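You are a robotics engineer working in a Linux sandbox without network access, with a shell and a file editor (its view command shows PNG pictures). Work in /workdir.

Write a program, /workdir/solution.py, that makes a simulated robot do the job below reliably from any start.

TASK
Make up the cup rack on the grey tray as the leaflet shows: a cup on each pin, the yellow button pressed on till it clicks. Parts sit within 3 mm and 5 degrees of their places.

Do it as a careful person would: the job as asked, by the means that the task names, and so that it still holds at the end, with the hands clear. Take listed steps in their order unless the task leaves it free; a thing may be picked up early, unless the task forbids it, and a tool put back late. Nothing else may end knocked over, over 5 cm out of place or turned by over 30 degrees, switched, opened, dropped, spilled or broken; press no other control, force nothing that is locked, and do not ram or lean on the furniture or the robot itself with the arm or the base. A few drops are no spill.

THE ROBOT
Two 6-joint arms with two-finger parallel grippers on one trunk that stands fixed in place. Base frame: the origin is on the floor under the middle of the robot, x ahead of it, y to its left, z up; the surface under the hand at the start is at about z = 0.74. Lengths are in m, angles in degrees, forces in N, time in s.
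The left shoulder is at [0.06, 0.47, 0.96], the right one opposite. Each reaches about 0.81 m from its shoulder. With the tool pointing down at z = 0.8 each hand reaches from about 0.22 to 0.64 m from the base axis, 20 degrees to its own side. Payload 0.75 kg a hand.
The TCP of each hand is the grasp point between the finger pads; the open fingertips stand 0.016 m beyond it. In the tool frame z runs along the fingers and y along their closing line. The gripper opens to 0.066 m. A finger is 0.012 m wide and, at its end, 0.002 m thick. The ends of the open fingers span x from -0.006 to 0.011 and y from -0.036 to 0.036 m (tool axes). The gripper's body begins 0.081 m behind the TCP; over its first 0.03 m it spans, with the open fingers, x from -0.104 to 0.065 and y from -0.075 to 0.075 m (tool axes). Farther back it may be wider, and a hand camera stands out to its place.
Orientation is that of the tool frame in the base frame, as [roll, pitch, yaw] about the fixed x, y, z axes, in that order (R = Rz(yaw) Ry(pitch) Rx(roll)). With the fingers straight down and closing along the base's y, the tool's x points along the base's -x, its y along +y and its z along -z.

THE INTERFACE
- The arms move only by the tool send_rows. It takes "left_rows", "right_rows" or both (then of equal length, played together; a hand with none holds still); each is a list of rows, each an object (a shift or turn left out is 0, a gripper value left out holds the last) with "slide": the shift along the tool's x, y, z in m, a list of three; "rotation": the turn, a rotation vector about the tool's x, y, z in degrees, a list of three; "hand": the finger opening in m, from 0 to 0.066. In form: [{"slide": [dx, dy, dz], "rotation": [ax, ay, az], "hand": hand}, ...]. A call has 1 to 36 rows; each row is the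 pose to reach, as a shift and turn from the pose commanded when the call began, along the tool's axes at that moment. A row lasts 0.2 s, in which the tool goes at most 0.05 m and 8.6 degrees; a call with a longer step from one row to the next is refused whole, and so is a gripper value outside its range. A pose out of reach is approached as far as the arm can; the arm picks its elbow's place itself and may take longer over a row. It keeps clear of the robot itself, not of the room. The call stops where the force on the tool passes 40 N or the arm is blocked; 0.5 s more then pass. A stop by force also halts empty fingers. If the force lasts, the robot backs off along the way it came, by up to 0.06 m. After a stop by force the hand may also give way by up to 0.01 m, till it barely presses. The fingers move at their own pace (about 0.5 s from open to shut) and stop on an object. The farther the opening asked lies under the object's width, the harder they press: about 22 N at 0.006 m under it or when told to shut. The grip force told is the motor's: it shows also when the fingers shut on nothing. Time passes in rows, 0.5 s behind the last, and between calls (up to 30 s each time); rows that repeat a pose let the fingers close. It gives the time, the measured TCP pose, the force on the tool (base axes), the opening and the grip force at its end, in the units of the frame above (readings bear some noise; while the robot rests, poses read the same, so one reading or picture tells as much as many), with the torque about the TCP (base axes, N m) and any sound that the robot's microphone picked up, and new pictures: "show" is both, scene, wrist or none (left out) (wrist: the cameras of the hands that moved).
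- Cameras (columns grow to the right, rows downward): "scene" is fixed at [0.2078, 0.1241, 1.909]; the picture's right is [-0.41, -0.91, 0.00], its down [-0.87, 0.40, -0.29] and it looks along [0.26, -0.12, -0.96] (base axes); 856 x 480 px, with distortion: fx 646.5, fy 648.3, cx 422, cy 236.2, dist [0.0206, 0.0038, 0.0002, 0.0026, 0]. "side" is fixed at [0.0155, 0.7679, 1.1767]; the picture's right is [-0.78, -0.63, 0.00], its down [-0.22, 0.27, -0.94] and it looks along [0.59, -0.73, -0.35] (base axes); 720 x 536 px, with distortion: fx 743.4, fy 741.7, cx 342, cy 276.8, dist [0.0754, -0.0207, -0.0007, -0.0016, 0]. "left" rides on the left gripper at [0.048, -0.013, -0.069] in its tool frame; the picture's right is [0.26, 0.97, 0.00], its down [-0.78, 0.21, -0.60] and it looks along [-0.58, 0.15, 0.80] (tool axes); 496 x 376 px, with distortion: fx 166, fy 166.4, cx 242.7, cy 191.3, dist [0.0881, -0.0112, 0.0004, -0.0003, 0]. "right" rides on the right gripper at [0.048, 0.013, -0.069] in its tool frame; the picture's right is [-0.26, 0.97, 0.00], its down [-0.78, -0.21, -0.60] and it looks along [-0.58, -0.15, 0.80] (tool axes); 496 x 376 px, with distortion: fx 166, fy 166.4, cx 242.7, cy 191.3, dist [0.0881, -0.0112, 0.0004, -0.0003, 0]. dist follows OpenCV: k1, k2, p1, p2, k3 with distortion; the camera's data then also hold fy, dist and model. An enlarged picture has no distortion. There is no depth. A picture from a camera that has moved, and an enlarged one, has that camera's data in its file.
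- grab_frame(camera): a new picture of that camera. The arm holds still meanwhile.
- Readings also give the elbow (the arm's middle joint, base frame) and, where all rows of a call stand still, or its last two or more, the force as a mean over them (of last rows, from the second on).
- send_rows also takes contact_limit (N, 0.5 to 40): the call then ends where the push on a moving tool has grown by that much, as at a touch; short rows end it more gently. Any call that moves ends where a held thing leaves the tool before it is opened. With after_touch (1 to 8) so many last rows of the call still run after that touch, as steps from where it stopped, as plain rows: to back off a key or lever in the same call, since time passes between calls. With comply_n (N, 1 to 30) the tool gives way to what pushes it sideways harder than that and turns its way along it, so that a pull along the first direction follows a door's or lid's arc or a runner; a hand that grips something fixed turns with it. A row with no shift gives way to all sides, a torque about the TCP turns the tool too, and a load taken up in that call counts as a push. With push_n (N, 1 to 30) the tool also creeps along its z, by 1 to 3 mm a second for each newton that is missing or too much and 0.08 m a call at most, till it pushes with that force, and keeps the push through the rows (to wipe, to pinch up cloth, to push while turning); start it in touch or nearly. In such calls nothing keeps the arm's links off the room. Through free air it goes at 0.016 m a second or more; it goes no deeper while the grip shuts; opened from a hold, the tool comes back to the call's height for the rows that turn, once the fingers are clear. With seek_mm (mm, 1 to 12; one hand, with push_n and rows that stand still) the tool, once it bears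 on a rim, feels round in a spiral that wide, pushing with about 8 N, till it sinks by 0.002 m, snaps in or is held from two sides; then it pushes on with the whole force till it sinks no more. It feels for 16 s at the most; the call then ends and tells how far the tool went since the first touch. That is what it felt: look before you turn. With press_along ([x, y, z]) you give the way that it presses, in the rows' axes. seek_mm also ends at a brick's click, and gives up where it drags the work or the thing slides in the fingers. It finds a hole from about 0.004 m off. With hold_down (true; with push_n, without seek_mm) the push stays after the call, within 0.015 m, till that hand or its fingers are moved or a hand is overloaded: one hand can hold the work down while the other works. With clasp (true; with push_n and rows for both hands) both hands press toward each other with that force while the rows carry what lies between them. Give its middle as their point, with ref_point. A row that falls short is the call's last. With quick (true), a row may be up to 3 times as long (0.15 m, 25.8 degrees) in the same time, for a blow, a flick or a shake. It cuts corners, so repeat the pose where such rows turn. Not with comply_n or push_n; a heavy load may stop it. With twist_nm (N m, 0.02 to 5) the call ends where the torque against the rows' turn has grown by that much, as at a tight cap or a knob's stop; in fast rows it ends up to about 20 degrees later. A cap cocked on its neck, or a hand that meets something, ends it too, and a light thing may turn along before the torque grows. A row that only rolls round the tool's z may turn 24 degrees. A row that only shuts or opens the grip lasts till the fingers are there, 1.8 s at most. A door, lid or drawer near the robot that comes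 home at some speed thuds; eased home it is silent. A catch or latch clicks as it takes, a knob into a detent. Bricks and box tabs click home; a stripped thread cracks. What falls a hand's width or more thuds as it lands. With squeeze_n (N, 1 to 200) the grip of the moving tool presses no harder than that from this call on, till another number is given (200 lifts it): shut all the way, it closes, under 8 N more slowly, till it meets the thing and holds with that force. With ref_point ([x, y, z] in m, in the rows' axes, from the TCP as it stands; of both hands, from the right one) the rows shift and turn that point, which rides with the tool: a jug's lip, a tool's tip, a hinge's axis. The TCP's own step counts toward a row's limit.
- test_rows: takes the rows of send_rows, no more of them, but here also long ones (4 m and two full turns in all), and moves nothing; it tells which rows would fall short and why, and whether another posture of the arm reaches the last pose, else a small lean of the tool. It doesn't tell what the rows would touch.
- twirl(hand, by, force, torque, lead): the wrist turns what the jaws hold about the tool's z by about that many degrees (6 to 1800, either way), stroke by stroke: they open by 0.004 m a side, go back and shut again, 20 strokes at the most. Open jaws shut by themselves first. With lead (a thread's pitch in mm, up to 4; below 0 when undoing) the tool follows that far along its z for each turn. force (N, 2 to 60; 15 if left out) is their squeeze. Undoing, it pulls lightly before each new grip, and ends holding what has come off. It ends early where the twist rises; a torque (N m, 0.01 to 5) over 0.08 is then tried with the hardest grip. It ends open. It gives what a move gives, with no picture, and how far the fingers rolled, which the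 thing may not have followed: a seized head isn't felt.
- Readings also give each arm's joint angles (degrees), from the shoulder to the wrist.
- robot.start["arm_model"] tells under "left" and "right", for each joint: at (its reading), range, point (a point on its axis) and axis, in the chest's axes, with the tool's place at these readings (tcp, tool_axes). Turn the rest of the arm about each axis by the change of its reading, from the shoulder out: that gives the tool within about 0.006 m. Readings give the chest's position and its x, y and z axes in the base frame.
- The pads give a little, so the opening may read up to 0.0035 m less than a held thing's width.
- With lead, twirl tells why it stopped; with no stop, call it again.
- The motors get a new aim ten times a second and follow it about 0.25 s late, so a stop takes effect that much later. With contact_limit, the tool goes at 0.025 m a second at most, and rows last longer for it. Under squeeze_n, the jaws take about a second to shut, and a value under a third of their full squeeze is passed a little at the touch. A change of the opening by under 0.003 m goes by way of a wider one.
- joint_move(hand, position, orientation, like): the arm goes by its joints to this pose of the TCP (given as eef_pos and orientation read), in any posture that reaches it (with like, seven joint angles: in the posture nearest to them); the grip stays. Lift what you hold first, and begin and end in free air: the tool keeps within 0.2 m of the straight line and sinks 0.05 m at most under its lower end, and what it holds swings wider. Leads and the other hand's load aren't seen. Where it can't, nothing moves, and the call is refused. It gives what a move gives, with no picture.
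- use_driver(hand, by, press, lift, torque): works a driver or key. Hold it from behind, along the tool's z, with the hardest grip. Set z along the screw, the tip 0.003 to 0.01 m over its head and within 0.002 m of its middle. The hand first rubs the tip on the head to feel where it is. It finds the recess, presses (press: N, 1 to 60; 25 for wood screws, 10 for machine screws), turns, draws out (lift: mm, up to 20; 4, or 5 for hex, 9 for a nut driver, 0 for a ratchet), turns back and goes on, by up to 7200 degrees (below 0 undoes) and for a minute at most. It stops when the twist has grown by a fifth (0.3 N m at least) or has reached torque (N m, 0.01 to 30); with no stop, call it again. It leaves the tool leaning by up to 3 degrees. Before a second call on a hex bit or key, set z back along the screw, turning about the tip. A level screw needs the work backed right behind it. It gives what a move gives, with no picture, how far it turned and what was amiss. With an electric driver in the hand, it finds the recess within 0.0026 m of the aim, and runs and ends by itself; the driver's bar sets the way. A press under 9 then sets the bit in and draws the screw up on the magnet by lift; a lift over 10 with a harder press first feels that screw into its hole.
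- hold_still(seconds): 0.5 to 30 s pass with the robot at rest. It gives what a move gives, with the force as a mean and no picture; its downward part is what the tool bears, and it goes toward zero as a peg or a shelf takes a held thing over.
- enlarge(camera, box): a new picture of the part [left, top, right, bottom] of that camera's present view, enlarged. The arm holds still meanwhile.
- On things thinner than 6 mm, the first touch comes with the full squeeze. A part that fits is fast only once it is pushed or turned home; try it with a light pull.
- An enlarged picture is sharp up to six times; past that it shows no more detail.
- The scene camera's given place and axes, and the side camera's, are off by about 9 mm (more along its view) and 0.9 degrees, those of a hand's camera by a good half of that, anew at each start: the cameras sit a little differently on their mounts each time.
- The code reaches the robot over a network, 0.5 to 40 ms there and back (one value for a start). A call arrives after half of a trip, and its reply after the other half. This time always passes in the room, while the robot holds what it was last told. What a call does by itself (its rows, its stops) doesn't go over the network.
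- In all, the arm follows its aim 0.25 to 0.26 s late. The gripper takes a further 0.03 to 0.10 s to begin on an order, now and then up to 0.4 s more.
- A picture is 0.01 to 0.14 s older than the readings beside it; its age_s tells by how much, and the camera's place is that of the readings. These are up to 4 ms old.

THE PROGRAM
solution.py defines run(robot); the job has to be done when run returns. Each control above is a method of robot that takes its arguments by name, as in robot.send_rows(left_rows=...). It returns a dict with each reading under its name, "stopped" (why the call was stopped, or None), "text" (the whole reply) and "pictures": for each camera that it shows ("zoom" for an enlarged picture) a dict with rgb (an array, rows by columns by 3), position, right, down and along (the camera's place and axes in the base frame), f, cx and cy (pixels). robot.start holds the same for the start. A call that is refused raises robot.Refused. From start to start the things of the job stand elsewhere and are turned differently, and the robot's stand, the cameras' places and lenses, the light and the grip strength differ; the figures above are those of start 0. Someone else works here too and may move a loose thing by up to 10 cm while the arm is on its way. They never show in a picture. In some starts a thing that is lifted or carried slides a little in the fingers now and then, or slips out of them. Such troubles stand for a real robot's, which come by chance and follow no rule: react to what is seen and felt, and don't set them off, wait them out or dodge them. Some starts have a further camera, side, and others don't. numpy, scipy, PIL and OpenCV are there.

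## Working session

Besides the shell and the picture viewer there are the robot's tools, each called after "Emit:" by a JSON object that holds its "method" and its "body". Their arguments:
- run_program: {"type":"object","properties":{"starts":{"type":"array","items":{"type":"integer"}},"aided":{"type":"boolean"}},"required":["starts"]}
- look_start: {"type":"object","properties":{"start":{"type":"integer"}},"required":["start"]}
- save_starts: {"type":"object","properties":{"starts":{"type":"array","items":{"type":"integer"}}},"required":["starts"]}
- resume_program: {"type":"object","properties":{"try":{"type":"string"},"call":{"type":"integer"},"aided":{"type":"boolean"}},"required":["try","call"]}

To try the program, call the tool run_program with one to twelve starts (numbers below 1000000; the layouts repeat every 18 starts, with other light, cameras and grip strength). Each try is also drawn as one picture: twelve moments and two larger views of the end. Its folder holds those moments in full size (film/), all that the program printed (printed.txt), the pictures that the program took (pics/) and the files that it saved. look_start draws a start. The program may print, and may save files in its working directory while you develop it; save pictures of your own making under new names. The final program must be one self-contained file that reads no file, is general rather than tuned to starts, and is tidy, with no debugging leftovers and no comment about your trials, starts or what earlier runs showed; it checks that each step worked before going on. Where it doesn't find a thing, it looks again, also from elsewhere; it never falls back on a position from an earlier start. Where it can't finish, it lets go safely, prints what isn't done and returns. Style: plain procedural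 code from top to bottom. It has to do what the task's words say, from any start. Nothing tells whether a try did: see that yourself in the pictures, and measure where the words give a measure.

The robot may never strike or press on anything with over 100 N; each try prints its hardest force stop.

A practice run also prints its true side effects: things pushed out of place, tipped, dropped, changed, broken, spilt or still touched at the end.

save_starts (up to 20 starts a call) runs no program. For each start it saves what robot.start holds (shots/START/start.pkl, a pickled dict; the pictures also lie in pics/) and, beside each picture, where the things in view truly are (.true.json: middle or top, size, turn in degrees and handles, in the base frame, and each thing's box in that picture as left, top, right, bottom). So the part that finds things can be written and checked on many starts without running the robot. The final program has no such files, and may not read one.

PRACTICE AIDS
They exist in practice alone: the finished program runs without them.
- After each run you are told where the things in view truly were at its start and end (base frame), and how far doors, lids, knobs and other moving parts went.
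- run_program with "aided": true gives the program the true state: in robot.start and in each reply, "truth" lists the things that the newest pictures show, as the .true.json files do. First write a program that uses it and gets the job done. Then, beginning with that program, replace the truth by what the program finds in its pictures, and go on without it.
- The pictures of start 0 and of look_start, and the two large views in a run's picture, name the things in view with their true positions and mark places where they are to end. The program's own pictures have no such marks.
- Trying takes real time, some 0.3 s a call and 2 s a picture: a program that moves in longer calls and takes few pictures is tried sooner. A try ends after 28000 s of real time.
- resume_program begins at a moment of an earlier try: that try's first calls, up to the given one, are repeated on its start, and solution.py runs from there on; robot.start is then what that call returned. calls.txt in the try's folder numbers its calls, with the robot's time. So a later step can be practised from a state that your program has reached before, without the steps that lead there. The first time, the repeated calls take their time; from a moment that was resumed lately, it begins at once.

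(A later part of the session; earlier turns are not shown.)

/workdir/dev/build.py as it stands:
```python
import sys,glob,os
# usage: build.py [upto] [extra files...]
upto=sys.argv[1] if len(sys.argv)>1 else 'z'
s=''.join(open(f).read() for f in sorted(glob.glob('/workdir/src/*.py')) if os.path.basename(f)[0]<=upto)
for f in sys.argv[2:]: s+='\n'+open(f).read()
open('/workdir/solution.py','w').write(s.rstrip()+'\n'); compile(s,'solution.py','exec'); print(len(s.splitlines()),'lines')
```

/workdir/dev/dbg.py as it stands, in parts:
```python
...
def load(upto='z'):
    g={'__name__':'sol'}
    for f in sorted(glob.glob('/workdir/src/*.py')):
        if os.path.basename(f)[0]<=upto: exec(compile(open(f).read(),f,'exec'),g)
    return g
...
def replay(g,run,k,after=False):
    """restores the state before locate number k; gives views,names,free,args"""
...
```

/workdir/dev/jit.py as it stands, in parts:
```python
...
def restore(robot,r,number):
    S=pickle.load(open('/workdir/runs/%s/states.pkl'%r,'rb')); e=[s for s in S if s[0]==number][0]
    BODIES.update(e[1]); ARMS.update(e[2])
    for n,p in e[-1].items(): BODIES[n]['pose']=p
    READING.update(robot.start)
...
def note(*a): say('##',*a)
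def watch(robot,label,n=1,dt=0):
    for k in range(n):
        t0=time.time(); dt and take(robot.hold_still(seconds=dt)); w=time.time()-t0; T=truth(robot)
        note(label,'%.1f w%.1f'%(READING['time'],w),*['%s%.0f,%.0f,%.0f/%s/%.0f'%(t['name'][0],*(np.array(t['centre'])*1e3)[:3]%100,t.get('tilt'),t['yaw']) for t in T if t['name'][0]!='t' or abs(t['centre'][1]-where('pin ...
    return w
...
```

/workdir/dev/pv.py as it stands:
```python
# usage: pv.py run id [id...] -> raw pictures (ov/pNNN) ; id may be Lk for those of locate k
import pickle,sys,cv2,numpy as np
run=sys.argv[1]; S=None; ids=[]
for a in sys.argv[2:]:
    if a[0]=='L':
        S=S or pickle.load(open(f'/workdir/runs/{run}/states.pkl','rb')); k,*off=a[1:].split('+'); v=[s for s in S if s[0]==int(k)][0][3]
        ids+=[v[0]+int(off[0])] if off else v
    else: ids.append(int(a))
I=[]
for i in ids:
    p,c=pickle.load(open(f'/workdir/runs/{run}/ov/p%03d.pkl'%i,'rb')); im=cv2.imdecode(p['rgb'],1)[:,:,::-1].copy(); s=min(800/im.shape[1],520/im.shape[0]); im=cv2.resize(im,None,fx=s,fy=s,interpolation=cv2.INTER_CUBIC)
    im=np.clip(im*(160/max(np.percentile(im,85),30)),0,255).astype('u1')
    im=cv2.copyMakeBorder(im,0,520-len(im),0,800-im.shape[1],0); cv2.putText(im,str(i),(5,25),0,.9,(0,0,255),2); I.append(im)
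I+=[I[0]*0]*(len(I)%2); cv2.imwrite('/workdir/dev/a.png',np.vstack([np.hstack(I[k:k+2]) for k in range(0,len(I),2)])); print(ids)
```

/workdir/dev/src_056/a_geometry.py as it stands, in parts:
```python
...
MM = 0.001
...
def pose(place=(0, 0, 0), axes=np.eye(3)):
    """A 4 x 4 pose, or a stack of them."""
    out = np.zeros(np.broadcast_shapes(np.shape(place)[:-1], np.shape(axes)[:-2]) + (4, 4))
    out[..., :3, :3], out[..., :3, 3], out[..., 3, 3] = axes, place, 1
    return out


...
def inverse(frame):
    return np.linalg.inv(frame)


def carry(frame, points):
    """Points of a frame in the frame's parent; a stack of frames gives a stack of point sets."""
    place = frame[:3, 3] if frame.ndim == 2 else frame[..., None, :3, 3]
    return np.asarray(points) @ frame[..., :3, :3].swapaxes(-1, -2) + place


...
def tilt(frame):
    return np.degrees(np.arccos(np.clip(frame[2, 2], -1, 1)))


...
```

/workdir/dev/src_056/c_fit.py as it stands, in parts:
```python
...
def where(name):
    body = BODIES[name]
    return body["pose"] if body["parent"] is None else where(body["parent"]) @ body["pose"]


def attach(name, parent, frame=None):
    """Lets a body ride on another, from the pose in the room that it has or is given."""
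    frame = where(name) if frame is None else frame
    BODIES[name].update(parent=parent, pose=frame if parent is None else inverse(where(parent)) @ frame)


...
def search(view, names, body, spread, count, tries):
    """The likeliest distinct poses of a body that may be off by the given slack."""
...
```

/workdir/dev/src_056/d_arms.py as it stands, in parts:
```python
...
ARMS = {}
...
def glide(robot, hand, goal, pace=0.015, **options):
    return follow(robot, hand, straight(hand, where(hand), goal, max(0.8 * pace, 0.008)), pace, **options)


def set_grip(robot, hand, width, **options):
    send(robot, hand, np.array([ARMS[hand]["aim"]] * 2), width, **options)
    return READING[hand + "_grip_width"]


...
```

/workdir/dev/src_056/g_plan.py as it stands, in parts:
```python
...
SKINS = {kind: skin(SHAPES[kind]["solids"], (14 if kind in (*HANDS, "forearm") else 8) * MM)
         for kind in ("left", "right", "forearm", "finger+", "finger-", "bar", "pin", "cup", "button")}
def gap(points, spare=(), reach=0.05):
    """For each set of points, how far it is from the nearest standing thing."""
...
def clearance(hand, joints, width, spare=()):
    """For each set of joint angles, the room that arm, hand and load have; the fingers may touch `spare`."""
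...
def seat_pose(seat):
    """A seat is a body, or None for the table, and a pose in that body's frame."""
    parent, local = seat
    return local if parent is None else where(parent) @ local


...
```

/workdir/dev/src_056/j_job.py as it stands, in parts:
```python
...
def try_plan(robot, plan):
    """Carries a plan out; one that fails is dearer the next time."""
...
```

```bash
cd /workdir; sed -n 558,590p runs/056_start311/trace.txt | cut -c1-200 | tail -18; echo ...; sed -n 622,676p runs/056_start311/trace.txt | cut -c1-200 | grep -v "  err "
```

```text
[127 c384 775s]       err [-2.8 -1.2 -4.6] dq [-0.   3.3  1.7 -0.5  2.1 -0.2] q [18. 34. 73. -1. 53.  2.] way [-1 -1 -1 -1  1 -1]
[127 c384 775s] << pick True
[128 c385 776s]   locate pin 1 0.80 step [ 0.7  2.3  1.3  1.7 -0.6 -0. ] sd [0.4 0.5 0.2 0.4 0.3 1.5] pin 1:197/0.8
[128 c386 782s]     send_rows r {'n': 24} t557 [484.   10.9 897. ] F [-13.1, -16.1, -3.8] w15.1 33.1   
[128 c386 782s]       err [-3.3  0.9 -1.8] dq [ 2.6  2.4 -1.8  0.1  3.4  0.9] q [ 48.  55.  34.   4.  73. -12.] way [ 1  1 -1  1 -1 -1]
[128 c386 782s] << travel (True, 'right')
[129 c388 784s]   locate pin 1 0.83 step [-0.5 -0.2 -0.3 -0.5  0.5  0. ] sd [0.1 0.1 0.1 0.1 0.1 1.5] pin 1:309/0.8
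[130 c388 785s]   locate right 0.79 step [-0.2  0.   0.  -0.1  0.   0.1] sd [1.  1.  0.4 0.1 0.1 0.2] tray:227/0.9 bar:269/0.9 button:82/0.8 pin 2:184/0.8 cup 2:11/0.8 pin 3:76/0.7 cup 4:42/0.6 pin 5:
[130 c389 787s]     send_rows r {'n': 4} t559 [486.3   8.4 883.9] F [15.9, 18.4, -2.1] w15.1 32.7   
[130 c389 787s]       err [-0.4 -0.3 -3.1] dq [ 0.8  3.6 -1.6 -1.6  0.5  0.2] q [ 47.  54.  39.   3.  68. -13.] way [-1 -1  1 -1 -1 -1]
[131 c391 788s]   locate pin 1 0.84 step [ 0.  0.  0.  0. -0.  0.] sd [0.1 0.1 0.1 0.1 0.1 1.5] pin 1:317/0.8
[132 c391 789s]   locate right 0.76 step [ 0.2  0.1  0.3  0.1 -0.  -0.1] sd [0.9 0.9 0.3 0.1 0.1 0.2] tray:225/0.9 bar:255/0.9 button:76/0.8 pin 2:192/0.7 cup 2:9/0.7 pin 3:78/0.8 cup 4:30/0.5 cup 5:1
[132 c392 790s]     send_rows r {'n': 2} t560 [487.6   8.  879.8] F [16.4, 17.8, -2.5] w15.1 33.3   
[132 c392 790s]       err [ 1.4 -0.5  0.5] dq [-0.3 -0.5  0.3 -2.  -1.2 -0.5] q [ 47.  54.  40.   3.  67. -13.] way [-1 -1  1  1 -1 -1]
[132 c399 797s]       trim 1.5 -> 0.5 in 7 z 0.5
[132 c399 797s] << centre True
[132 c400 799s]     send_rows r {'n': 6} t569 [488.    9.5 874.6] F [8.8, 10.4, 7.8] w15.1 33.1   
[132 c400 799s]       err [ 2.   3.2 10.4] dq [ -1.5 -10.4   2.9   4.7  -3.7   2.9] q [ 47.  53.  42.   4.  65. -13.] way [-1  1  1  1 -1  1]
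...
[141 c439 851s]   locate pin 1 0.85 step [ 0.  -0.2 -0.  -0.2  0.   0. ] sd [0.1 0.1 0.1 0.1 0.1 1.5] pin 1:318/0.9
[142 c439 851s]   locate right 0.78 step [ 0.2  0.  -0.  -0.1 -0.1 -0. ] sd [0.8 0.9 0.5 0.1 0.1 0.2] tray:129/0.9 bar:291/0.9 button:59/0.7 pin 2:81/0.7 cup 2:24/0.7 pin 3:158/0.7 cup 4:36/0.6 pin 5:
[142 c440 853s]     send_rows r {'n': 3} t604 [487.7   8.4 888.7] F [14.5, 13.8, -4.3] w15.1 32.3   
[142 c441 854s]       trim 3.5 -> 1.7 in 1 z 0.3
[143 c443 855s]   locate pin 1 0.83 step [-0.  0.  0.  0.  0.  0.] sd [0.1 0.1 0.1 0.1 0.1 1.5] pin 1:338/0.8
[144 c443 856s]   locate right 0.79 step [-0.2  0.  -0.2  0.   0.1  0. ] sd [0.8 0.8 0.4 0.1 0.1 0.1] tray:190/0.9 bar:281/0.9 button:88/0.8 pin 2:168/0.8 cup 2:20/0.8 pin 3:155/0.8 cup 4:41/0.6 pin 5
[144 c444 857s]     send_rows r {'n': 3} t606 [487.6   6.7 883.5] F [3.1, 2.5, 0.8] w15.1 33.0   
[144 c445 858s]     send_rows r {'n': 2} t607 [486.    6.3 881.5] F [0.6, 2.5, 0.7] w15.1 32.9   
[144 c446 859s]     send_rows r {'n': 3} t608 [486.    8.4 881.5] F [-6.7, -6.3, -0.3] w15.1 32.6   
[144 c455 868s]       trim 2.8 -> 0.2 in 9 z -1.5
[144 c455 868s] << centre True
[144 c456 870s]     send_rows r {'n': 6} t619 [489.5  12.  874.5] F [7.2, 7.6, 9.3] w15.1 32.7   
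[144 c457 872s]     send_rows r {'n': 5} t620 [487.1  12.9 882.2] F [1.6, 0.2, -7.6] w15.1 33.2   
[145 c459 874s]   locate pin 1 0.86 step [-2.7 -5.   0.3 -3.3  1.8 -0. ] sd [0.1 0.1 0.1 0.1 0.1 1.5] pin 1:339/0.9
[146 c459 874s]   locate right 0.78 step [-0.  -0.  -0.2  0.  -0.1  0. ] sd [0.8 0.9 0.5 0.1 0.1 0.2] tray:151/0.9 bar:266/0.9 button:56/0.7 pin 2:94/0.8 cup 2:22/0.7 pin 3:153/0.8 cup 4:38/0.6 pin 5:
[146 c460 876s]     send_rows r {'n': 4} t622 [484.6   9.4 887.2] F [12.3, 13.8, -4.9] w15.1 32.8   
[146 c461 877s]       trim 3.1 -> 1.3 in 1 z 1.0
[147 c463 879s]   locate pin 1 0.85 step [-0. -0. -0. -0.  0.  0.] sd [0.1 0.1 0.1 0.1 0.1 1.5] pin 1:332/0.9
[148 c463 879s]   locate right 0.80 step [ 0.2  0.1  0.1 -0.  -0.  -0. ] sd [0.8 0.9 0.5 0.1 0.1 0.2] tray:146/0.9 bar:269/0.9 button:52/0.7 pin 2:126/0.8 cup 2:28/0.7 pin 3:157/0.8 cup 4:48/0.7 pin 5
[148 c464 881s]     send_rows r {'n': 3} t624 [486.2   6.7 883. ] F [2.2, 1.1, 0.9] w15.1 33.2   
[148 c465 882s]     send_rows r {'n': 2} t625 [485.8   6.3 880.4] F [1.7, 1.9, 1.6] w15.1 33.3   
[148 c465 882s] << centre True
[148 c466 884s]     send_rows r {'n': 6} t627 [485.8   6.3 864.5] F [-0.3, 0.7, 1.6] w15.1 33.2   
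[148 c467 888s]     send_rows r {'n': 7} t629 [485.    5.6 857.4] F [-1.7, -3.4, 5.4] w15.1 32.9   
[149 c469 890s]   locate pin 1 0.82 step [ 0.  -0.2  0.  -0.  -0.   0. ] sd [0.1 0.2 0.1 0.2 0.1 1.5] pin 1:374/0.8
[150 c469 891s]   locate right 0.78 step [-0.1  0.1 -0.2  0.1 -0.1 -0.1] sd [0.8 0.9 0.5 0.1 0.1 0.2] tray:206/0.9 bar:253/0.9 button:82/0.7 pin 2:156/0.7 cup 2:21/0.7 pin 3:95/0.8 cup 4:33/0.5 pin 5:
[150 c469 891s] << off_seat pin 1 0.4 [-0.1 -0.3  0.2  0.1 -0.3]
[150 c469 891s] << lower (True, array([-0.1, -0.3,  0.2,  0.1, -0.3]))
[150 c470 893s]     send_rows r {'squeeze_n': 1, 'n': 2} t630 [485.3   6.  857.2] F [-3.3, -3.8, 4.2] w15.7 2.6   
[151 c472 896s]   locate pin 1 0.81 step [-0.7 -0.7  0.2 -0.4  0.4 -0. ] sd [0.1 0.2 0.1 0.2 0.1 1.5] pin 1:380/0.8
[152 c472 896s]   locate right 0.78 step [ 0.   0.   0.1  0.1  0.  -0. ] sd [0.7 0.8 0.4 0.1 0.1 0.1] tray:205/0.9 bar:257/0.9 button:85/0.7 pin 2:153/0.7 cup 2:21/0.7 pin 3:99/0.8 cup 4:33/0.5 pin 5:
[152 c472 896s] << plumb lean 0.3
[152 c473 898s]     send_rows r {'squeeze_n': 1, 'n': 2} t632 [485.3   6.  857.1] F [-3.2, -3.8, 4.7] w15.7 3.3   
[152 c474 901s]     send_rows r {'n': 2} t634 [484.6   6.1 856.8] F [-0.8, 0.3, 1.3] w22.4 0.0   
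[152 c475 903s]     send_rows r {'squeeze_n': 200, 'n': 2} t635 [484.7   6.2 856.9] F [-1.4, -0.4, -0.1] w33.2 0.0   
[152 c476 909s]     send_rows r {'n': 12} t638 [459.8 -33.5 941.4] F [9.6, 10.3, -0.4] w33.2 0.1   
[153 c478 912s]   locate right 0.59 step [-0.2 -1.4  0.3 -0.   0.1 -0.2] sd [0.7 0.8 0.5 0.1 0.1 0.1] tray:262/0.8 bar:256/0.7 button:152/0.8 pin 1:435/0.7 pin 2:360/0.2 cup 2:19/0.8 pin 3:211/0.4 cup
[154 c478 915s]   locate right 0.58 step [-0.2 -2.   0.7 -0.1  0.  -0.3] sd [0.8 1.  0.6 0.1 0.1 0.1] tray:263/0.8 bar:258/0.7 button:153/0.8 pin 1:436/0.7 pin 2:361/0.2 cup 2:19/0.8 pin 3:212/0.4 cup
[154 c478 915s] << off_seat pin 1 1.4 [-0.1  1.3  0.1  1.1  0.3]
[154 c478 915s] << try_plan (True, 'pin 1')
[154 c479 947s]     send_rows r {'n': 36} t650 [ 158.2 -766.  1077.6] F [3.1, -5.2, 2.6] w33.2 0.1   
[154 c480 949s]     send_rows r {'n': 4} t651 [ 157.8 -765.9 1077.6] F [3.3, -4.5, 1.8] w33.2 0.0   
```

```bash
cd /workdir; cat dev/jit.py; cat dev/e5.py | head -40; sed -n 470,482p runs/056_start311/calls.txt | cut -c1-200; python3 dev/pv.py 056_start311 L152 L153
```

```text
import pickle, json, time
def restore(robot,r,number):
    S=pickle.load(open('/workdir/runs/%s/states.pkl'%r,'rb')); e=[s for s in S if s[0]==number][0]
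    BODIES.update(e[1]); ARMS.update(e[2])
    for n,p in e[-1].items(): BODIES[n]['pose']=p
    READING.update(robot.start)
def truth(robot):
    r=robot.grab_frame(camera='scene')
    return sorted([t for t in r['truth'] if t['name'] in('mandrel pin','rack bar','grey set-up tray') or t['name']=='trimmed cup' and t['centre'][2]>.8],key=lambda t:(t['name'],t['centre'][1]))
def note(*a): say('##',*a)
def watch(robot,label,n=1,dt=0):
    for k in range(n):
        t0=time.time(); dt and take(robot.hold_still(seconds=dt)); w=time.time()-t0; T=truth(robot)
        note(label,'%.1f w%.1f'%(READING['time'],w),*['%s%.0f,%.0f,%.0f/%s/%.0f'%(t['name'][0],*(np.array(t['centre'])*1e3)[:3]%100,t.get('tilt'),t['yaw']) for t in T if t['name'][0]!='t' or abs(t['centre'][1]-where('pin 4')[1,3])<.03])
    return w
def shaking(robot):
    t0=time.time(); take(robot.hold_still(seconds=1)); return time.time()-t0
def run(robot):
    restore(robot,'046_start222',174); hand='left'; seat=('pin 4',pose((0,0,58*MM))); name='cup 5'; arm=ARMS[hand]
    set_grip(robot,hand,55*MM,squeeze_n=200)
    arm.update(holds=None,bears=0); attach(name,'pin 4',seat_pose(seat))
    glide(robot,hand,where(hand)@stand_off('cup',56),0.012)
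    watch(robot,'open',1,1)
    bar=where('bar'); P=carry(bar,(0,0,18*MM))+(-0.013,0.035,0)
    G=pose(P,tool_axes(-20,48))@pose((-0.0034,0,-0.016))
    note('room',clearance(hand,joints_for(hand,raised(G,0.003))[None],0,['bar']),leeway(hand,joints_for(hand,G)))
    note(travel(robot,hand,G@pose((0,0,-0.05)),0,True)); watch(robot,'near',1,1)
    glide(robot,hand,raised(G,0.006),0.015)
    for push in (10,20,30):
        arm['bears']=-push; glide(robot,hand,raised(G,-0.003),0.005,free=False); note(READING['left_wrist_force'],where(hand)[:3,3]*1e3-G[:3,3]*1e3); watch(robot,'press %d'%push,3,1)
    arm['bears']=0; glide(robot,hand,raised(G,0.0),0.005,free=False); glide(robot,hand,G@pose((0,0,-0.05))); watch(robot,'off',2,1)
470 630.2 s send_rows
471 630.3 s grab_frame
472 630.3 s enlarge
473 631.6 s send_rows
474 633.6 s send_rows
475 634.8 s send_rows
476 637.7 s send_rows
477 637.7 s grab_frame
478 637.8 s enlarge
479 649.8 s send_rows
480 651.1 s send_rows
481 651.1 s grab_frame
482 651.4 s enlarge
[177, 178, 179, 180]
```

View /workdir/dev/a.png

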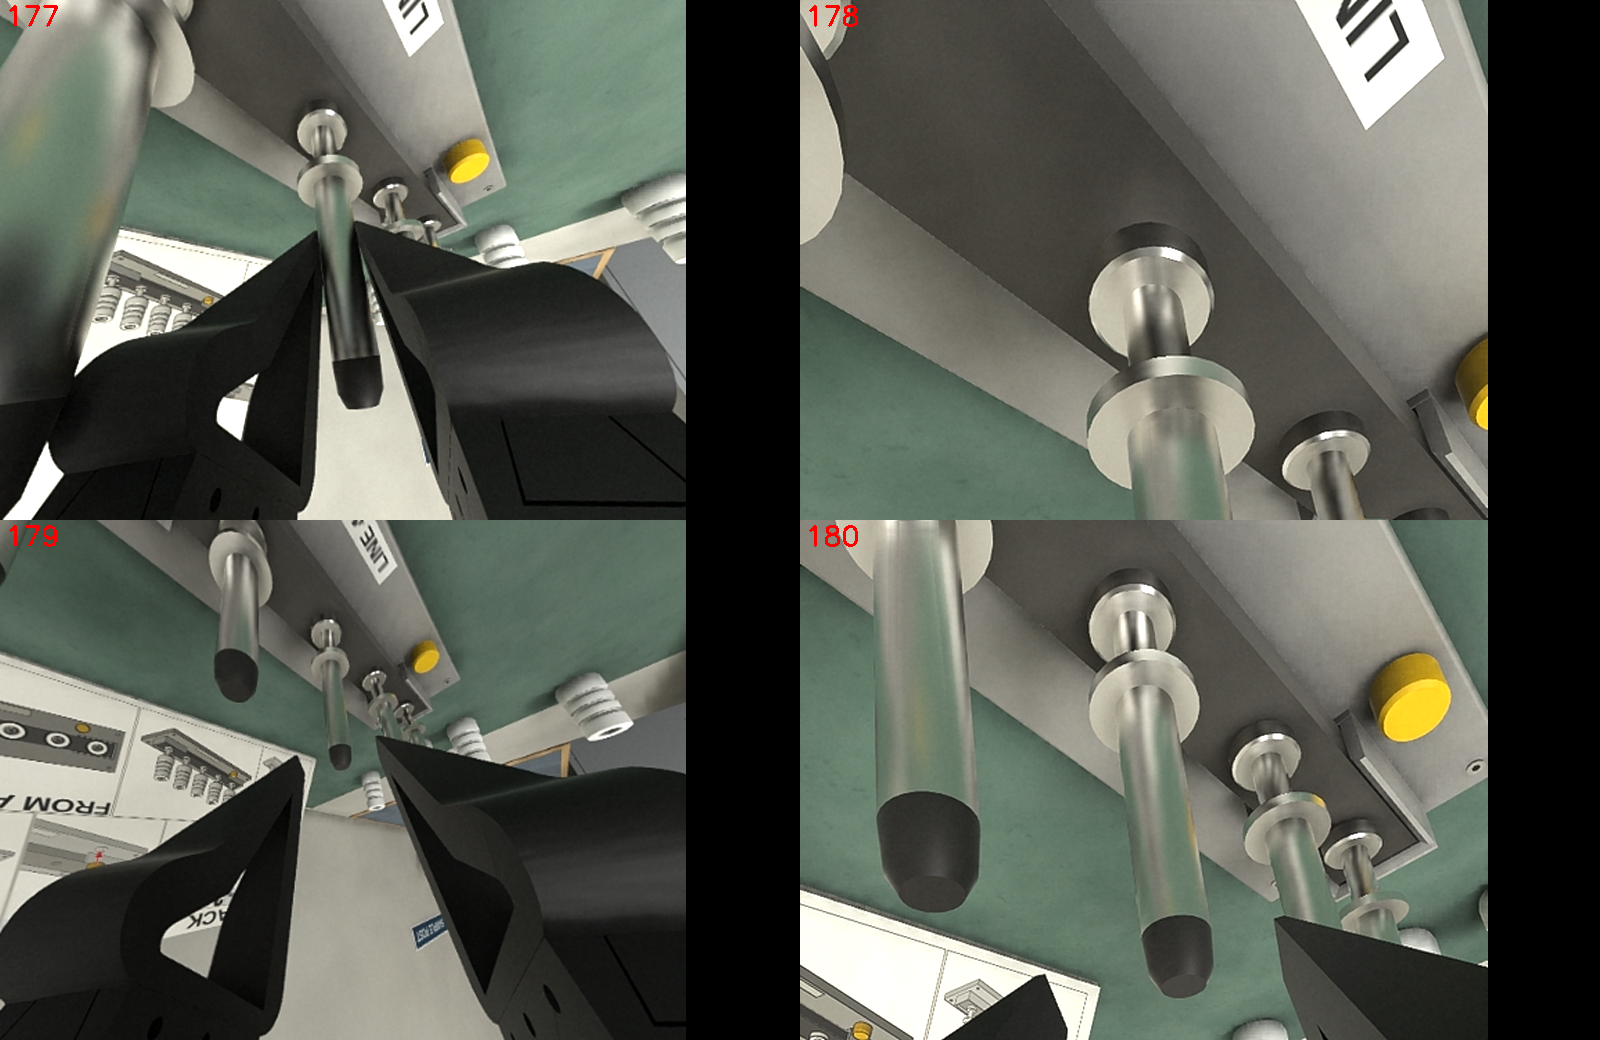

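```bash
cd /workdir; cat > dev/e7.py <<'E'
def run(robot):
    restore(robot,'056_start311',152); hand='right'; seat=('bar',pose((0,0,MM))); name='pin 1'; arm=ARMS[hand]
    note('room',clearance(hand,arm['joints'][None],0.033,[name])*1e3, 'lean', 180-tilt(where(hand)))
    watch(robot,'held')
    w=set_grip(robot,hand,0,squeeze_n=1); watch(robot,'light')
    set_grip(robot,hand,w+4*MM); watch(robot,'stage')
    set_grip(robot,hand,33*MM,squeeze_n=200); watch(robot,'open')
    watch(robot,'wait',6,0.5)
    arm.update(holds=None,bears=0); attach(name,'bar',seat_pose(seat)); P=where(hand)
    for k in range(1,5):
        glide(robot,hand,P@pose((0,0,-0.023*k)),0.012); watch(robot,'back %d'%k)
    watch(robot,'wait',6,0.5)
E
python3 dev/build.py z dev/jit.py dev/e7.py dev/harness.py
```

```text
2138 lines
```

Emit:
{"method": "resume_program", "body": {"try": "056_start311", "call": 472, "aided": true}}

```text
start 311: the program ran to its end; ended at 653 s after 39 calls; force stops 1, the hardest at 40 N; side effects: none; picture: runs/057_start311/film.png
truly, at the start (base frame, m): rack bar middle [0.625, 0.072, 0.749], turned -92.0 degrees; mandrel pin middle [0.507, -0.229, 0.824], turned -121.0 degrees; trimmed cup middle [0.664, 0.358, 0.784], turned -37.0 degrees; mandrel pin middle [0.558, -0.261, 0.824], turned -121.0 degrees; trimmed cup middle [0.58, 0.426, 0.784], turned -80.0 degrees; mandrel pin middle [0.609, -0.292, 0.824], turned -121.0 degrees; trimmed cup middle [0.451, 0.327, 0.784], turned -86.0 degrees; mandrel pin middle [0.501, -0.296, 0.824], turned -121.0 degrees; trimmed cup middle [0.527, 0.329, 0.784], turned -174.0 degrees; mandrel pin middle [0.552, -0.328, 0.824], turned -121.0 degrees; trimmed cup middle [0.307, 0.366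, 0.784], turned 175.0 degrees; lot button middle [0.383, -0.172, 0.748], turned -121.0 degrees; grey set-up tray middle [0.488, 0.01, 0.761], turned -90.0 degrees; pin block middle [0.542, -0.286, 0.755], turned -121.0 degrees
truly, at the end (base frame, m): rack bar middle [0.487, 0.009, 0.769], turned -90.0 degrees; mandrel pin middle [0.487, 0.079, 0.832], turned -80.0 degrees; trimmed cup middle [0.664, 0.358, 0.784], turned -37.0 degrees; mandrel pin middle [0.487, -0.062, 0.832], turned -79.0 degrees; trimmed cup middle [0.58, 0.426, 0.784], turned -80.0 degrees; mandrel pin middle [0.487, 0.009, 0.832], turned -85.0 degrees; trimmed cup middle [0.451, 0.327, 0.784], turned -86.0 degrees; mandrel pin middle [0.487, 0.149, 0.832], turned -85.0 degrees; trimmed cup middle [0.527, 0.329, 0.784], turned -174.0 degrees; mandrel pin middle [0.488, -0.131, 0.832], turned -103.0 degrees; trimmed cup middle [0.307, 0.366, 0.784], turned 175.0 degrees; lot button middle [0.441, 0.115, 0.766], turned -44.0 degrees; grey set-up tray middle [0.487, 0.01, 0.761], turned -90.0 degrees; pin block middle [0.542, -0.286, 0.755], turned -121.0 degrees; leaflet middle [0.802, -0.004, 0.873], turned -84.0 degrees; brown mailer right front ear middle [0.376, 0.925, 0.741], turned to -0.0 degrees (shut 90.0, open 0.0)
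truly, parts that move: brown mailer right front ear turns from 90 (shut) to 0 (open) degrees: -0 at the start, -0 to -0 on the way, -0 at the end; brown mailer right inner wall turns from 90 (shut) to 0 (open) degrees: 0 at the start, 0 to 0 on the way, 0 at the end
```

```bash
cd /workdir; grep -E "##|send_rows" runs/057_start311/trace.txt | cut -c1-220
```

```text
[0 c0 526s] ## room [3.3] lean 30.53234770348365
[0 c1 528s] ## held 630.3 w0.0 g87,10,61/0/-90 m88,69,32/0/-103 m87,38,32/0/-79 m87,9,33/0/-84 m87,79,32/0/-80 m87,49,32/0/-85 r87,9,69/0/-90
[0 c2 529s]     send_rows r {'squeeze_n': 1, 'n': 2} t631 [485.6   6.  857.3] F [-3.5, -3.5, 4.1] w15.7 4.0   
[0 c3 531s] ## light 631.4 w0.0 g87,10,61/0/-90 m88,69,32/0/-103 m87,38,32/0/-79 m87,9,33/0/-84 m87,79,32/0/-80 m87,49,32/0/-85 r87,9,69/0/-90
[0 c4 533s]     send_rows r {'n': 2} t633 [484.7   6.  856.6] F [-1.5, -1.3, 0.3] w22.4 0.8   
[0 c5 534s] ## stage 633.3 w0.0 g87,10,61/0/-90 m88,69,32/0/-103 m87,38,32/0/-79 m87,9,32/0/-85 m87,79,32/0/-80 m87,49,32/0/-85 r87,9,69/0/-90
[0 c6 535s]     send_rows r {'squeeze_n': 200, 'n': 2} t634 [484.7   6.1 856.7] F [-1.6, -0.8, -0.1] w32.7 0.1   
[0 c7 537s] ## open 634.5 w0.0 g87,10,61/0/-90 m88,69,32/0/-103 m87,38,32/0/-79 m87,9,32/0/-85 m87,79,32/0/-80 m87,49,32/0/-85 r87,9,69/0/-90
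[0 c9 539s] ## wait 635.5 w1.2 g87,10,61/0/-90 m88,69,32/0/-103 m87,38,32/0/-79 m87,9,32/0/-85 m87,79,32/0/-80 m87,49,32/0/-85 r87,9,69/0/-90
[0 c11 541s] ## wait 636.6 w1.0 g87,10,61/0/-90 m88,69,32/0/-103 m87,38,32/0/-79 m87,9,32/0/-85 m87,79,32/0/-80 m87,49,32/0/-85 r87,9,69/0/-90
[0 c13 543s] ## wait 637.7 w0.6 g87,10,61/0/-90 m88,69,32/0/-103 m87,38,32/0/-79 m87,9,32/0/-85 m87,79,32/0/-80 m87,49,32/0/-85 r87,9,69/0/-90
[0 c15 545s] ## wait 638.8 w0.6 g87,10,61/0/-90 m88,69,32/0/-103 m87,38,32/0/-79 m87,9,32/0/-85 m87,79,32/0/-80 m87,49,32/0/-85 r87,9,69/0/-90
[0 c17 547s] ## wait 639.8 w0.8 g87,10,61/0/-90 m88,69,32/0/-103 m87,38,32/0/-79 m87,9,32/0/-85 m87,79,32/0/-80 m87,49,32/0/-85 r87,9,69/0/-90
[0 c19 549s] ## wait 640.9 w0.6 g87,10,61/0/-90 m88,69,32/0/-103 m87,38,32/0/-79 m87,9,32/0/-85 m87,79,32/0/-80 m87,49,32/0/-85 r87,9,69/0/-90
[0 c20 550s]     send_rows r {'n': 5} t642 [476.6  -2.4 877. ] F [8.7, 11.1, -2.3] w32.7 0.0   
[0 c21 552s] ## back 1 642.5 w0.0 g87,10,61/0/-90 m88,69,32/0/-103 m87,37,33/2/-79 m87,9,32/0/-85 m87,79,32/0/-80 m87,49,32/0/-85 r87,9,69/0/-90
[0 c22 553s]     send_rows r {'n': 4} t644 [473.  -12.2 897.9] F [9.6, 11.0, -1.4] w32.7 0.1   
[0 c23 554s] ## back 2 643.9 w0.0 g87,10,61/0/-90 m88,69,32/0/-103 m87,38,32/0/-79 m87,9,32/0/-85 m87,79,32/0/-80 m87,49,32/0/-85 r87,9,69/0/-90
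[0 c24 555s]     send_rows r {'n': 4} t645 [467.9 -23.2 917.2] F [8.7, 11.0, -1.7] w32.7 0.1   
[0 c25 557s] ## back 3 645.3 w0.0 g87,10,61/0/-90 m88,69,32/0/-103 m87,38,32/0/-79 m87,9,32/0/-85 m87,79,32/0/-80 m87,49,32/0/-85 r87,9,69/0/-90
[0 c26 558s]     send_rows r {'n': 4} t647 [461.9 -34.1 936.5] F [9.8, 10.7, -1.2] w32.7 0.0   
[0 c27 559s] ## back 4 646.7 w0.0 g87,10,61/0/-90 m88,69,32/0/-103 m87,38,32/0/-79 m87,9,32/0/-85 m87,79,32/0/-80 m87,49,32/0/-85 r87,9,69/0/-90
[0 c29 561s] ## wait 647.7 w0.6 g87,10,61/0/-90 m88,69,32/0/-103 m87,38,32/0/-79 m87,9,32/0/-85 m87,79,32/0/-80 m87,49,32/0/-85 r87,9,69/0/-90
[0 c31 563s] ## wait 648.8 w0.7 g87,10,61/0/-90 m88,69,32/0/-103 m87,38,32/0/-79 m87,9,32/0/-85 m87,79,32/0/-80 m87,49,32/0/-85 r87,9,69/0/-90
[0 c33 565s] ## wait 649.9 w0.6 g87,10,61/0/-90 m88,69,32/0/-103 m87,38,32/0/-79 m87,9,32/0/-85 m87,79,32/0/-80 m87,49,32/0/-85 r87,9,69/0/-90
[0 c35 566s] ## wait 651.0 w0.6 g87,10,61/0/-90 m88,69,32/0/-103 m87,38,32/0/-79 m87,9,32/0/-85 m87,79,32/0/-80 m87,49,32/0/-85 r87,9,69/0/-90
[0 c37 568s] ## wait 652.1 w0.6 g87,10,61/0/-90 m88,69,32/0/-103 m87,38,32/0/-79 m87,9,32/0/-85 m87,79,32/0/-80 m87,49,32/0/-85 r87,9,69/0/-90
[0 c39 570s] ## wait 653.1 w0.6 g87,10,61/0/-90 m88,69,32/0/-103 m87,38,32/0/-79 m87,9,32/0/-85 m87,79,32/0/-80 m87,49,32/0/-85 r87,9,69/0/-90
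```

```bash
cd /workdir; cat src/b_shapes.py | sed -n 60,166p
```

```text
                             weight=0.5))
    return rows


def shape(solids, edges, flanks=()):
    """Flanks are the (radius, z, radius, z) of round faces, whose outlines depend on the view."""
    edges = np.vstack(list(edges) + [np.zeros((0, 17))])
    return {"solids": solids, "edges": edges[edges[:, 15] > 0], "flanks": flanks}


def tray_shape():
    solids = [box((-65, 65), (-185, 185), (0, 15.6))]
    edges = block_edges(64.5, 184.5, 15.5, 1, 0)
    edges = [rows * np.r_[np.ones(15), 0.5, 1] for rows in edges]
    label = [(-60, -80, 16.3), (-44, -80, 16.3), (-44, 20, 16.3), (-60, 20, 16.3)]
    for start, end in zip(label, label[1:] + label[:1]):
        edges.append(line(start, end, UP, bright=np.cross(UP, unit(np.subtract(end, start))), spacing=2))
    for y in (1, -1):
        solids.append(box((-26, 26), (y * 100, y * 176), (16, 20)))
        solids.append(solid([(x, y * b, z) for x in (-26, 26)
                             for b, z in ((176, 16), (176, 42), (174, 42), (171, 38), (171, 16))]))
        edges.append(line((-26, y * 176, 42), (26, y * 176, 42), UP, (0, y, 0), spacing=2))
        for x in (1, -1):
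            solids.append(solid([(x * a, y * b, z) for b in (100, 171)
                                 for a, z in ((26, 16), (26, 42), (24, 42), (21, 38), (21, 16))]))
            edges.append(line((x * 26, y * 100, 42), (x * 26, y * 171, 42), UP, (x, 0, 0), spacing=2))
            edges.append(line((x * 21, y * 100, 38), (x * 21, y * 171, 38), (-x, 0, 0), bright=UP, weight=0.5))
            for b in (100, 176):
                edges.append(line((x * 26, y * b, 17), (x * 26, y * b, 41), (x, 0, 0), (0, y * np.sign(b - 150), 0),
                                  spacing=2))
            edges.append(circle((x * 52.5, y * 172.5, 16.8), 1.7, bright=(1, 0), weight=2, count=8))
    edges.append(circle((*STUD, 18), 9, weight=0.5))
    return shape(solids, edges)


def bar_shape():
    holes = [circle((0, y, 18), 6.4, bright=(1, 0)) for y in HOLES]
    return shape([box((-20, 20), (-170, 170), (0, 18))], block_edges(20, 170, 18, -1, 0.15) + holes)


def block_shape():
    return shape([box((-52, 52), (-82, 82), (0, 30))], block_edges(52, 82, 30, 1, 0.6))


def pin_shape():
    solids = [drum((6, 0), (6, 54)), drum((12.5, 17), (12.5, 23), (11.5, 24)), drum((15, 54), (15, 57.6)),
              drum((8, 57.6), (8, 131), (7, 139), (4.8, 143))]
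    edges = [circle((0, 0, 130), 7.9, (1, 0), (1, 0), (0, -1), weight=2),
             circle((0, 0, 143), 4.7, (0, 1), (1, 0.55), count=16),
             circle((0, 0, 57.5), 14.9, (0, 1), (1, 0), count=48), circle((0, 0, 53.5), 14.9, (1, 0), (0, -1), count=48),
             circle((0, 0, 16.5), 12.4, (1, 0), (0, -1), count=40)]
    flanks = [(7.9, 60, 7.9, 130), (7.9, 131, 6.9, 139), (6.9, 139, 4.7, 143), (5.9, 26, 5.9, 46), (12.4, 17, 12.4, 23),
              (14.9, 54, 14.9, 58)]
    return shape(solids, edges, flanks)


def cup_shape():
    bands = [(20.15, 68.5, 19.55, 87.5), (20.85, 50, 20.45, 61), (21.55, 32.5, 21.25, 43), (22.75, 4, 22.45, 25)]
    edges = [circle((0, 0, 87.7), 19.35, (0, 1), (1, 0), count=48), circle((0, 0, 87.2), 9.9, bright=(1, 0), count=24),
             circle((0, 0, 1.6), 20.8, (1, -0.2), (1, -0.2), count=48)]
    return shape([drum((19.45, 87.7), (22.15, 4), (20.2, 0))], edges, bands)


def button_shape():
    edges = [circle((0, 0, 0), 13, (1, 0), (0, -1), count=40), circle((0, 0, 15.7), 11.6, count=40),
             circle((0, 0, 14), 13, (-1, 0.5), (-1, 0.5), count=40)]
    return shape([drum((13, 0), (13, 14), (11.5, 16))], edges, [(13, 1, 13, 14)])


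def leaflet_shape():
    corners = np.array([(0, -210, 1), (0, 210, 1), (142, 210, 262), (142, -210, 262)])
    face = np.array([-0.87, 0, 0.5])
    edges = [line(start, end, face, bright=np.cross(unit(end - start), face), weight=0.3 if start[0] + end[0] > 200 else 1,
                  spacing=8) for start, end in zip(corners, np.roll(corners, -1, 0))]
    return shape([solid([*corners, (170, -210, 0), (170, 210, 0)])], edges)


def finger_shape(side):
    """One finger in the tool's axes, with the plane of its pad at y = 0."""
    def section(back, front, inner, outer, z):
        return [(x, side * y, z) for x in (back, front) for y in (inner, outer)]
    knuckle = section(-22.4, 23.2, 6.2, 27.7, -50)
    edges = [line((8.3, side * 2.8, 16), (17.8, side * 18.8, -26), (1, 0, 0), bright=(0, side, 0), spacing=1),
             line((-1.5, side * 0.9, 16), (-15, side * 4.3, -26), (0, -side, 0), bright=(-1, 0, 0), spacing=1),
             line((-1.5, side * 0.9, 16), (8.3, side * 0.9, 16), (0, -side, 0), bright=UP, spacing=0.5)]
    return shape([solid(section(-1.5, 8.3, 0.9, 2.8, 16) + knuckle), solid(knuckle + section(-22, 22, 8, 30, -80))],
                 edges)


def palm_shape(side):
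    return shape([box((-21, 21), (-78, 78), (-110, -79)), box((-32, 32), (-78, 78), (-112, -102)),
                  box((-42, 22), (-25, 25), (-215, -110)), box((-125, -40), (-30, 30), (-152, -103)),
                  box((20, 68), (-13 * side - 13, -13 * side + 13), (-101, -75))], [])


HOLES = (-140, -70, 0, 70, 140)
STUD = (-46.2, 105)
ROUND = ("button", "pin", "cup")
SOCKETS = ((30, -60), (30, 0), (30, 60), (-30, -30), (-30, 30))
SHAPES = {"tray": tray_shape(), "bar": bar_shape(), "block": block_shape(), "pin": pin_shape(),
          "cup": cup_shape(), "button": button_shape(), "finger+": finger_shape(1), "finger-": finger_shape(-1),
          "left": palm_shape(1), "right": palm_shape(-1), "leaflet": leaflet_shape(),
          "forearm": shape([box((-21, 21), (-52, 30), (-105, 18)), box((-20, 20), (-24, 24), (-260, -105))], []),
          "full rack": shape([box((-22, 22), (-162, 162), (38, 167))], []),
          "stand": shape([box((-300, 180), (-620, 620), (0, 100))], [])}
```

```bash
cd /workdir; cat > dev/t50.py <<'E'
import sys; sys.path.insert(0,'/workdir/dev')
from dbg import *
g=load(); globals().update({k:v for k,v in g.items() if k[0]!='_'})
replay(g,'056_start311',152,after=True); hand='right'; P=where(hand); print(P)
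for d in np.arange(0,0.1,0.008):
    F=P@pose((0,0,-d)); pts=carry(F,SKINS[hand]); q=gap(pts[:,None],['pin 1']); k=q.argmin()
    loc=carry(inverse(F)@where('pin 2'),[(0,0,0.143),(0,0,0.12)])
    print('%.0f'%(d*1e3),'gap %.1f'%(q[k]*1e3),'at tool',SKINS[hand][k]*1e3,'pin top in tool',loc[0]*1e3,loc[1]*1e3)
E
python3 dev/t50.py
```

```text
[[-0.41 -0.88  0.25  0.47]
 [-0.76  0.48  0.44  0.01]
 [-0.51 -0.01 -0.86  0.86]
 [ 0.    0.    0.    1.  ]]
0 gap 13.0 at tool [ 21.   -30.52 -81.7 ] pin top in tool [ 28.24 -34.77 -70.78] [ 39.92 -34.5  -50.97]
8 gap 19.9 at tool [ 21.   -30.52 -81.7 ] pin top in tool [ 28.24 -34.77 -62.78] [ 39.92 -34.5  -42.97]
16 gap 26.8 at tool [ 21.   -30.52 -81.7 ] pin top in tool [ 28.24 -34.77 -54.78] [ 39.92 -34.5  -34.97]
24 gap 33.7 at tool [ 21.   -30.52 -81.7 ] pin top in tool [ 28.24 -34.77 -46.78] [ 39.92 -34.5  -26.97]
32 gap 39.2 at tool [ 21.   -10.17 -79.  ] pin top in tool [ 28.24 -34.77 -38.78] [ 39.92 -34.5  -18.97]
40 gap 44.9 at tool [ 21.   -10.17 -79.  ] pin top in tool [ 28.24 -34.77 -30.78] [ 39.92 -34.5  -10.97]
48 gap 50.0 at tool [-125.  -30. -152.] pin top in tool [ 28.24 -34.77 -22.78] [ 39.92 -34.5   -2.97]
56 gap 50.0 at tool [-125.  -30. -152.] pin top in tool [ 28.24 -34.77 -14.78] [ 39.92 -34.5    5.03]
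64 gap 50.0 at tool [-125.  -30. -152.] pin top in tool [ 28.24 -34.77  -6.78] [ 39.92 -34.5   13.03]
72 gap 50.0 at tool [-125.  -30. -152.] pin top in tool [ 28.24 -34.77   1.22] [ 39.92 -34.5   21.03]
80 gap 50.0 at tool [-125.  -30. -152.] pin top in tool [ 28.24 -34.77   9.22] [ 39.92 -34.5   29.03]
88 gap 50.0 at tool [-125.  -30. -152.] pin top in tool [ 28.24 -34.77  17.22] [ 39.92 -34.5   37.03]
96 gap 50.0 at tool [-125.  -30. -152.] pin top in tool [ 28.24 -34.77  25.22] [ 39.92 -34.5   45.03]
```

```bash
cd /workdir; cat > dev/t51.py <<'E'
import re,sys,glob,numpy as np,collections
for run in sys.argv[1:]:
  C=collections.defaultdict(list)
  for f in sorted(glob.glob('/workdir/runs/%s*/trace.txt'%run)):
    n=0; name=None
    for l in open(f):
        m=re.search(r'>> try_plan.*name=(\w+).* seat (\w+)',l)
        if m: name=m[1] if m[2]!='None' else None; n=0
        if '<< centre True' in l: n+=1
        if '<< lower' in l and name: C[name].append(n); n=0
  print(run,{k:sorted(collections.Counter(v).items()) for k,v in C.items()})
E
python3 dev/t51.py 040 046 053 056; cat > dev/t52.py <<'E'
import pickle,glob,sys,numpy as np
np.set_printoptions(precision=2,suppress=True,linewidth=200)
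for run in sys.argv[1:]:
    L=np.array([e[1][2] for f in glob.glob('/workdir/runs/%s*/end.pkl'%run) for e in pickle.load(open(f,'rb'))[2]])
    print(run,len(L)); print(np.percentile(L,[0.3,2,10,50,90,98,99.7],axis=0))
E
python3 dev/t52.py 040 056
```

```text
040 {'bar': [(1, 9), (2, 1)], 'button': [(1, 9)], 'pin': [(1, 38), (2, 9), (3, 1), (4, 1)], 'cup': [(1, 44), (2, 1)]}
046 {'bar': [(1, 10)], 'button': [(1, 10), (2, 1), (6, 1)], 'pin': [(0, 6), (1, 47), (2, 10), (3, 3), (4, 2)], 'cup': [(1, 48), (2, 1)]}
053 {'bar': [(0, 3), (1, 10)], 'button': [(1, 8), (2, 1)], 'pin': [(0, 2), (1, 30), (2, 1), (3, 2), (4, 3)], 'cup': [(1, 27), (2, 1)]}
056 {'bar': [(1, 8), (2, 1), (4, 1)], 'button': [(1, 9), (2, 1)], 'pin': [(1, 44), (2, 9), (3, 2), (4, 1), (5, 3)], 'cup': [(1, 44), (2, 1)]}
040 1830
[[-0.3   0.18 -0.24 -0.6  -0.95 -0.7 ]
 [-0.24  0.32  0.   -0.4  -0.63 -0.48]
 [-0.15  0.74  0.28 -0.23 -0.36 -0.3 ]
 [-0.02  1.21  0.59 -0.    0.    0.  ]
 [ 0.13  1.59  0.98  0.22  0.32  0.27]
 [ 0.22  1.84  1.36  0.39  0.58  0.43]
 [ 0.35  2.11  1.82  0.62  0.9   0.67]]
056 2100
[[-0.36  0.11 -0.41 -0.79 -0.99 -0.75]
 [-0.24  0.31  0.   -0.5  -0.65 -0.48]
 [-0.14  0.76  0.26 -0.3  -0.4  -0.27]
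 [ 0.01  1.23  0.62 -0.02  0.02  0.01]
 [ 0.17  1.63  1.09  0.23  0.37  0.27]
 [ 0.38  1.94  1.53  0.44  0.64  0.51]
 [ 0.5   2.18  2.13  0.71  0.95  0.9 ]]
```

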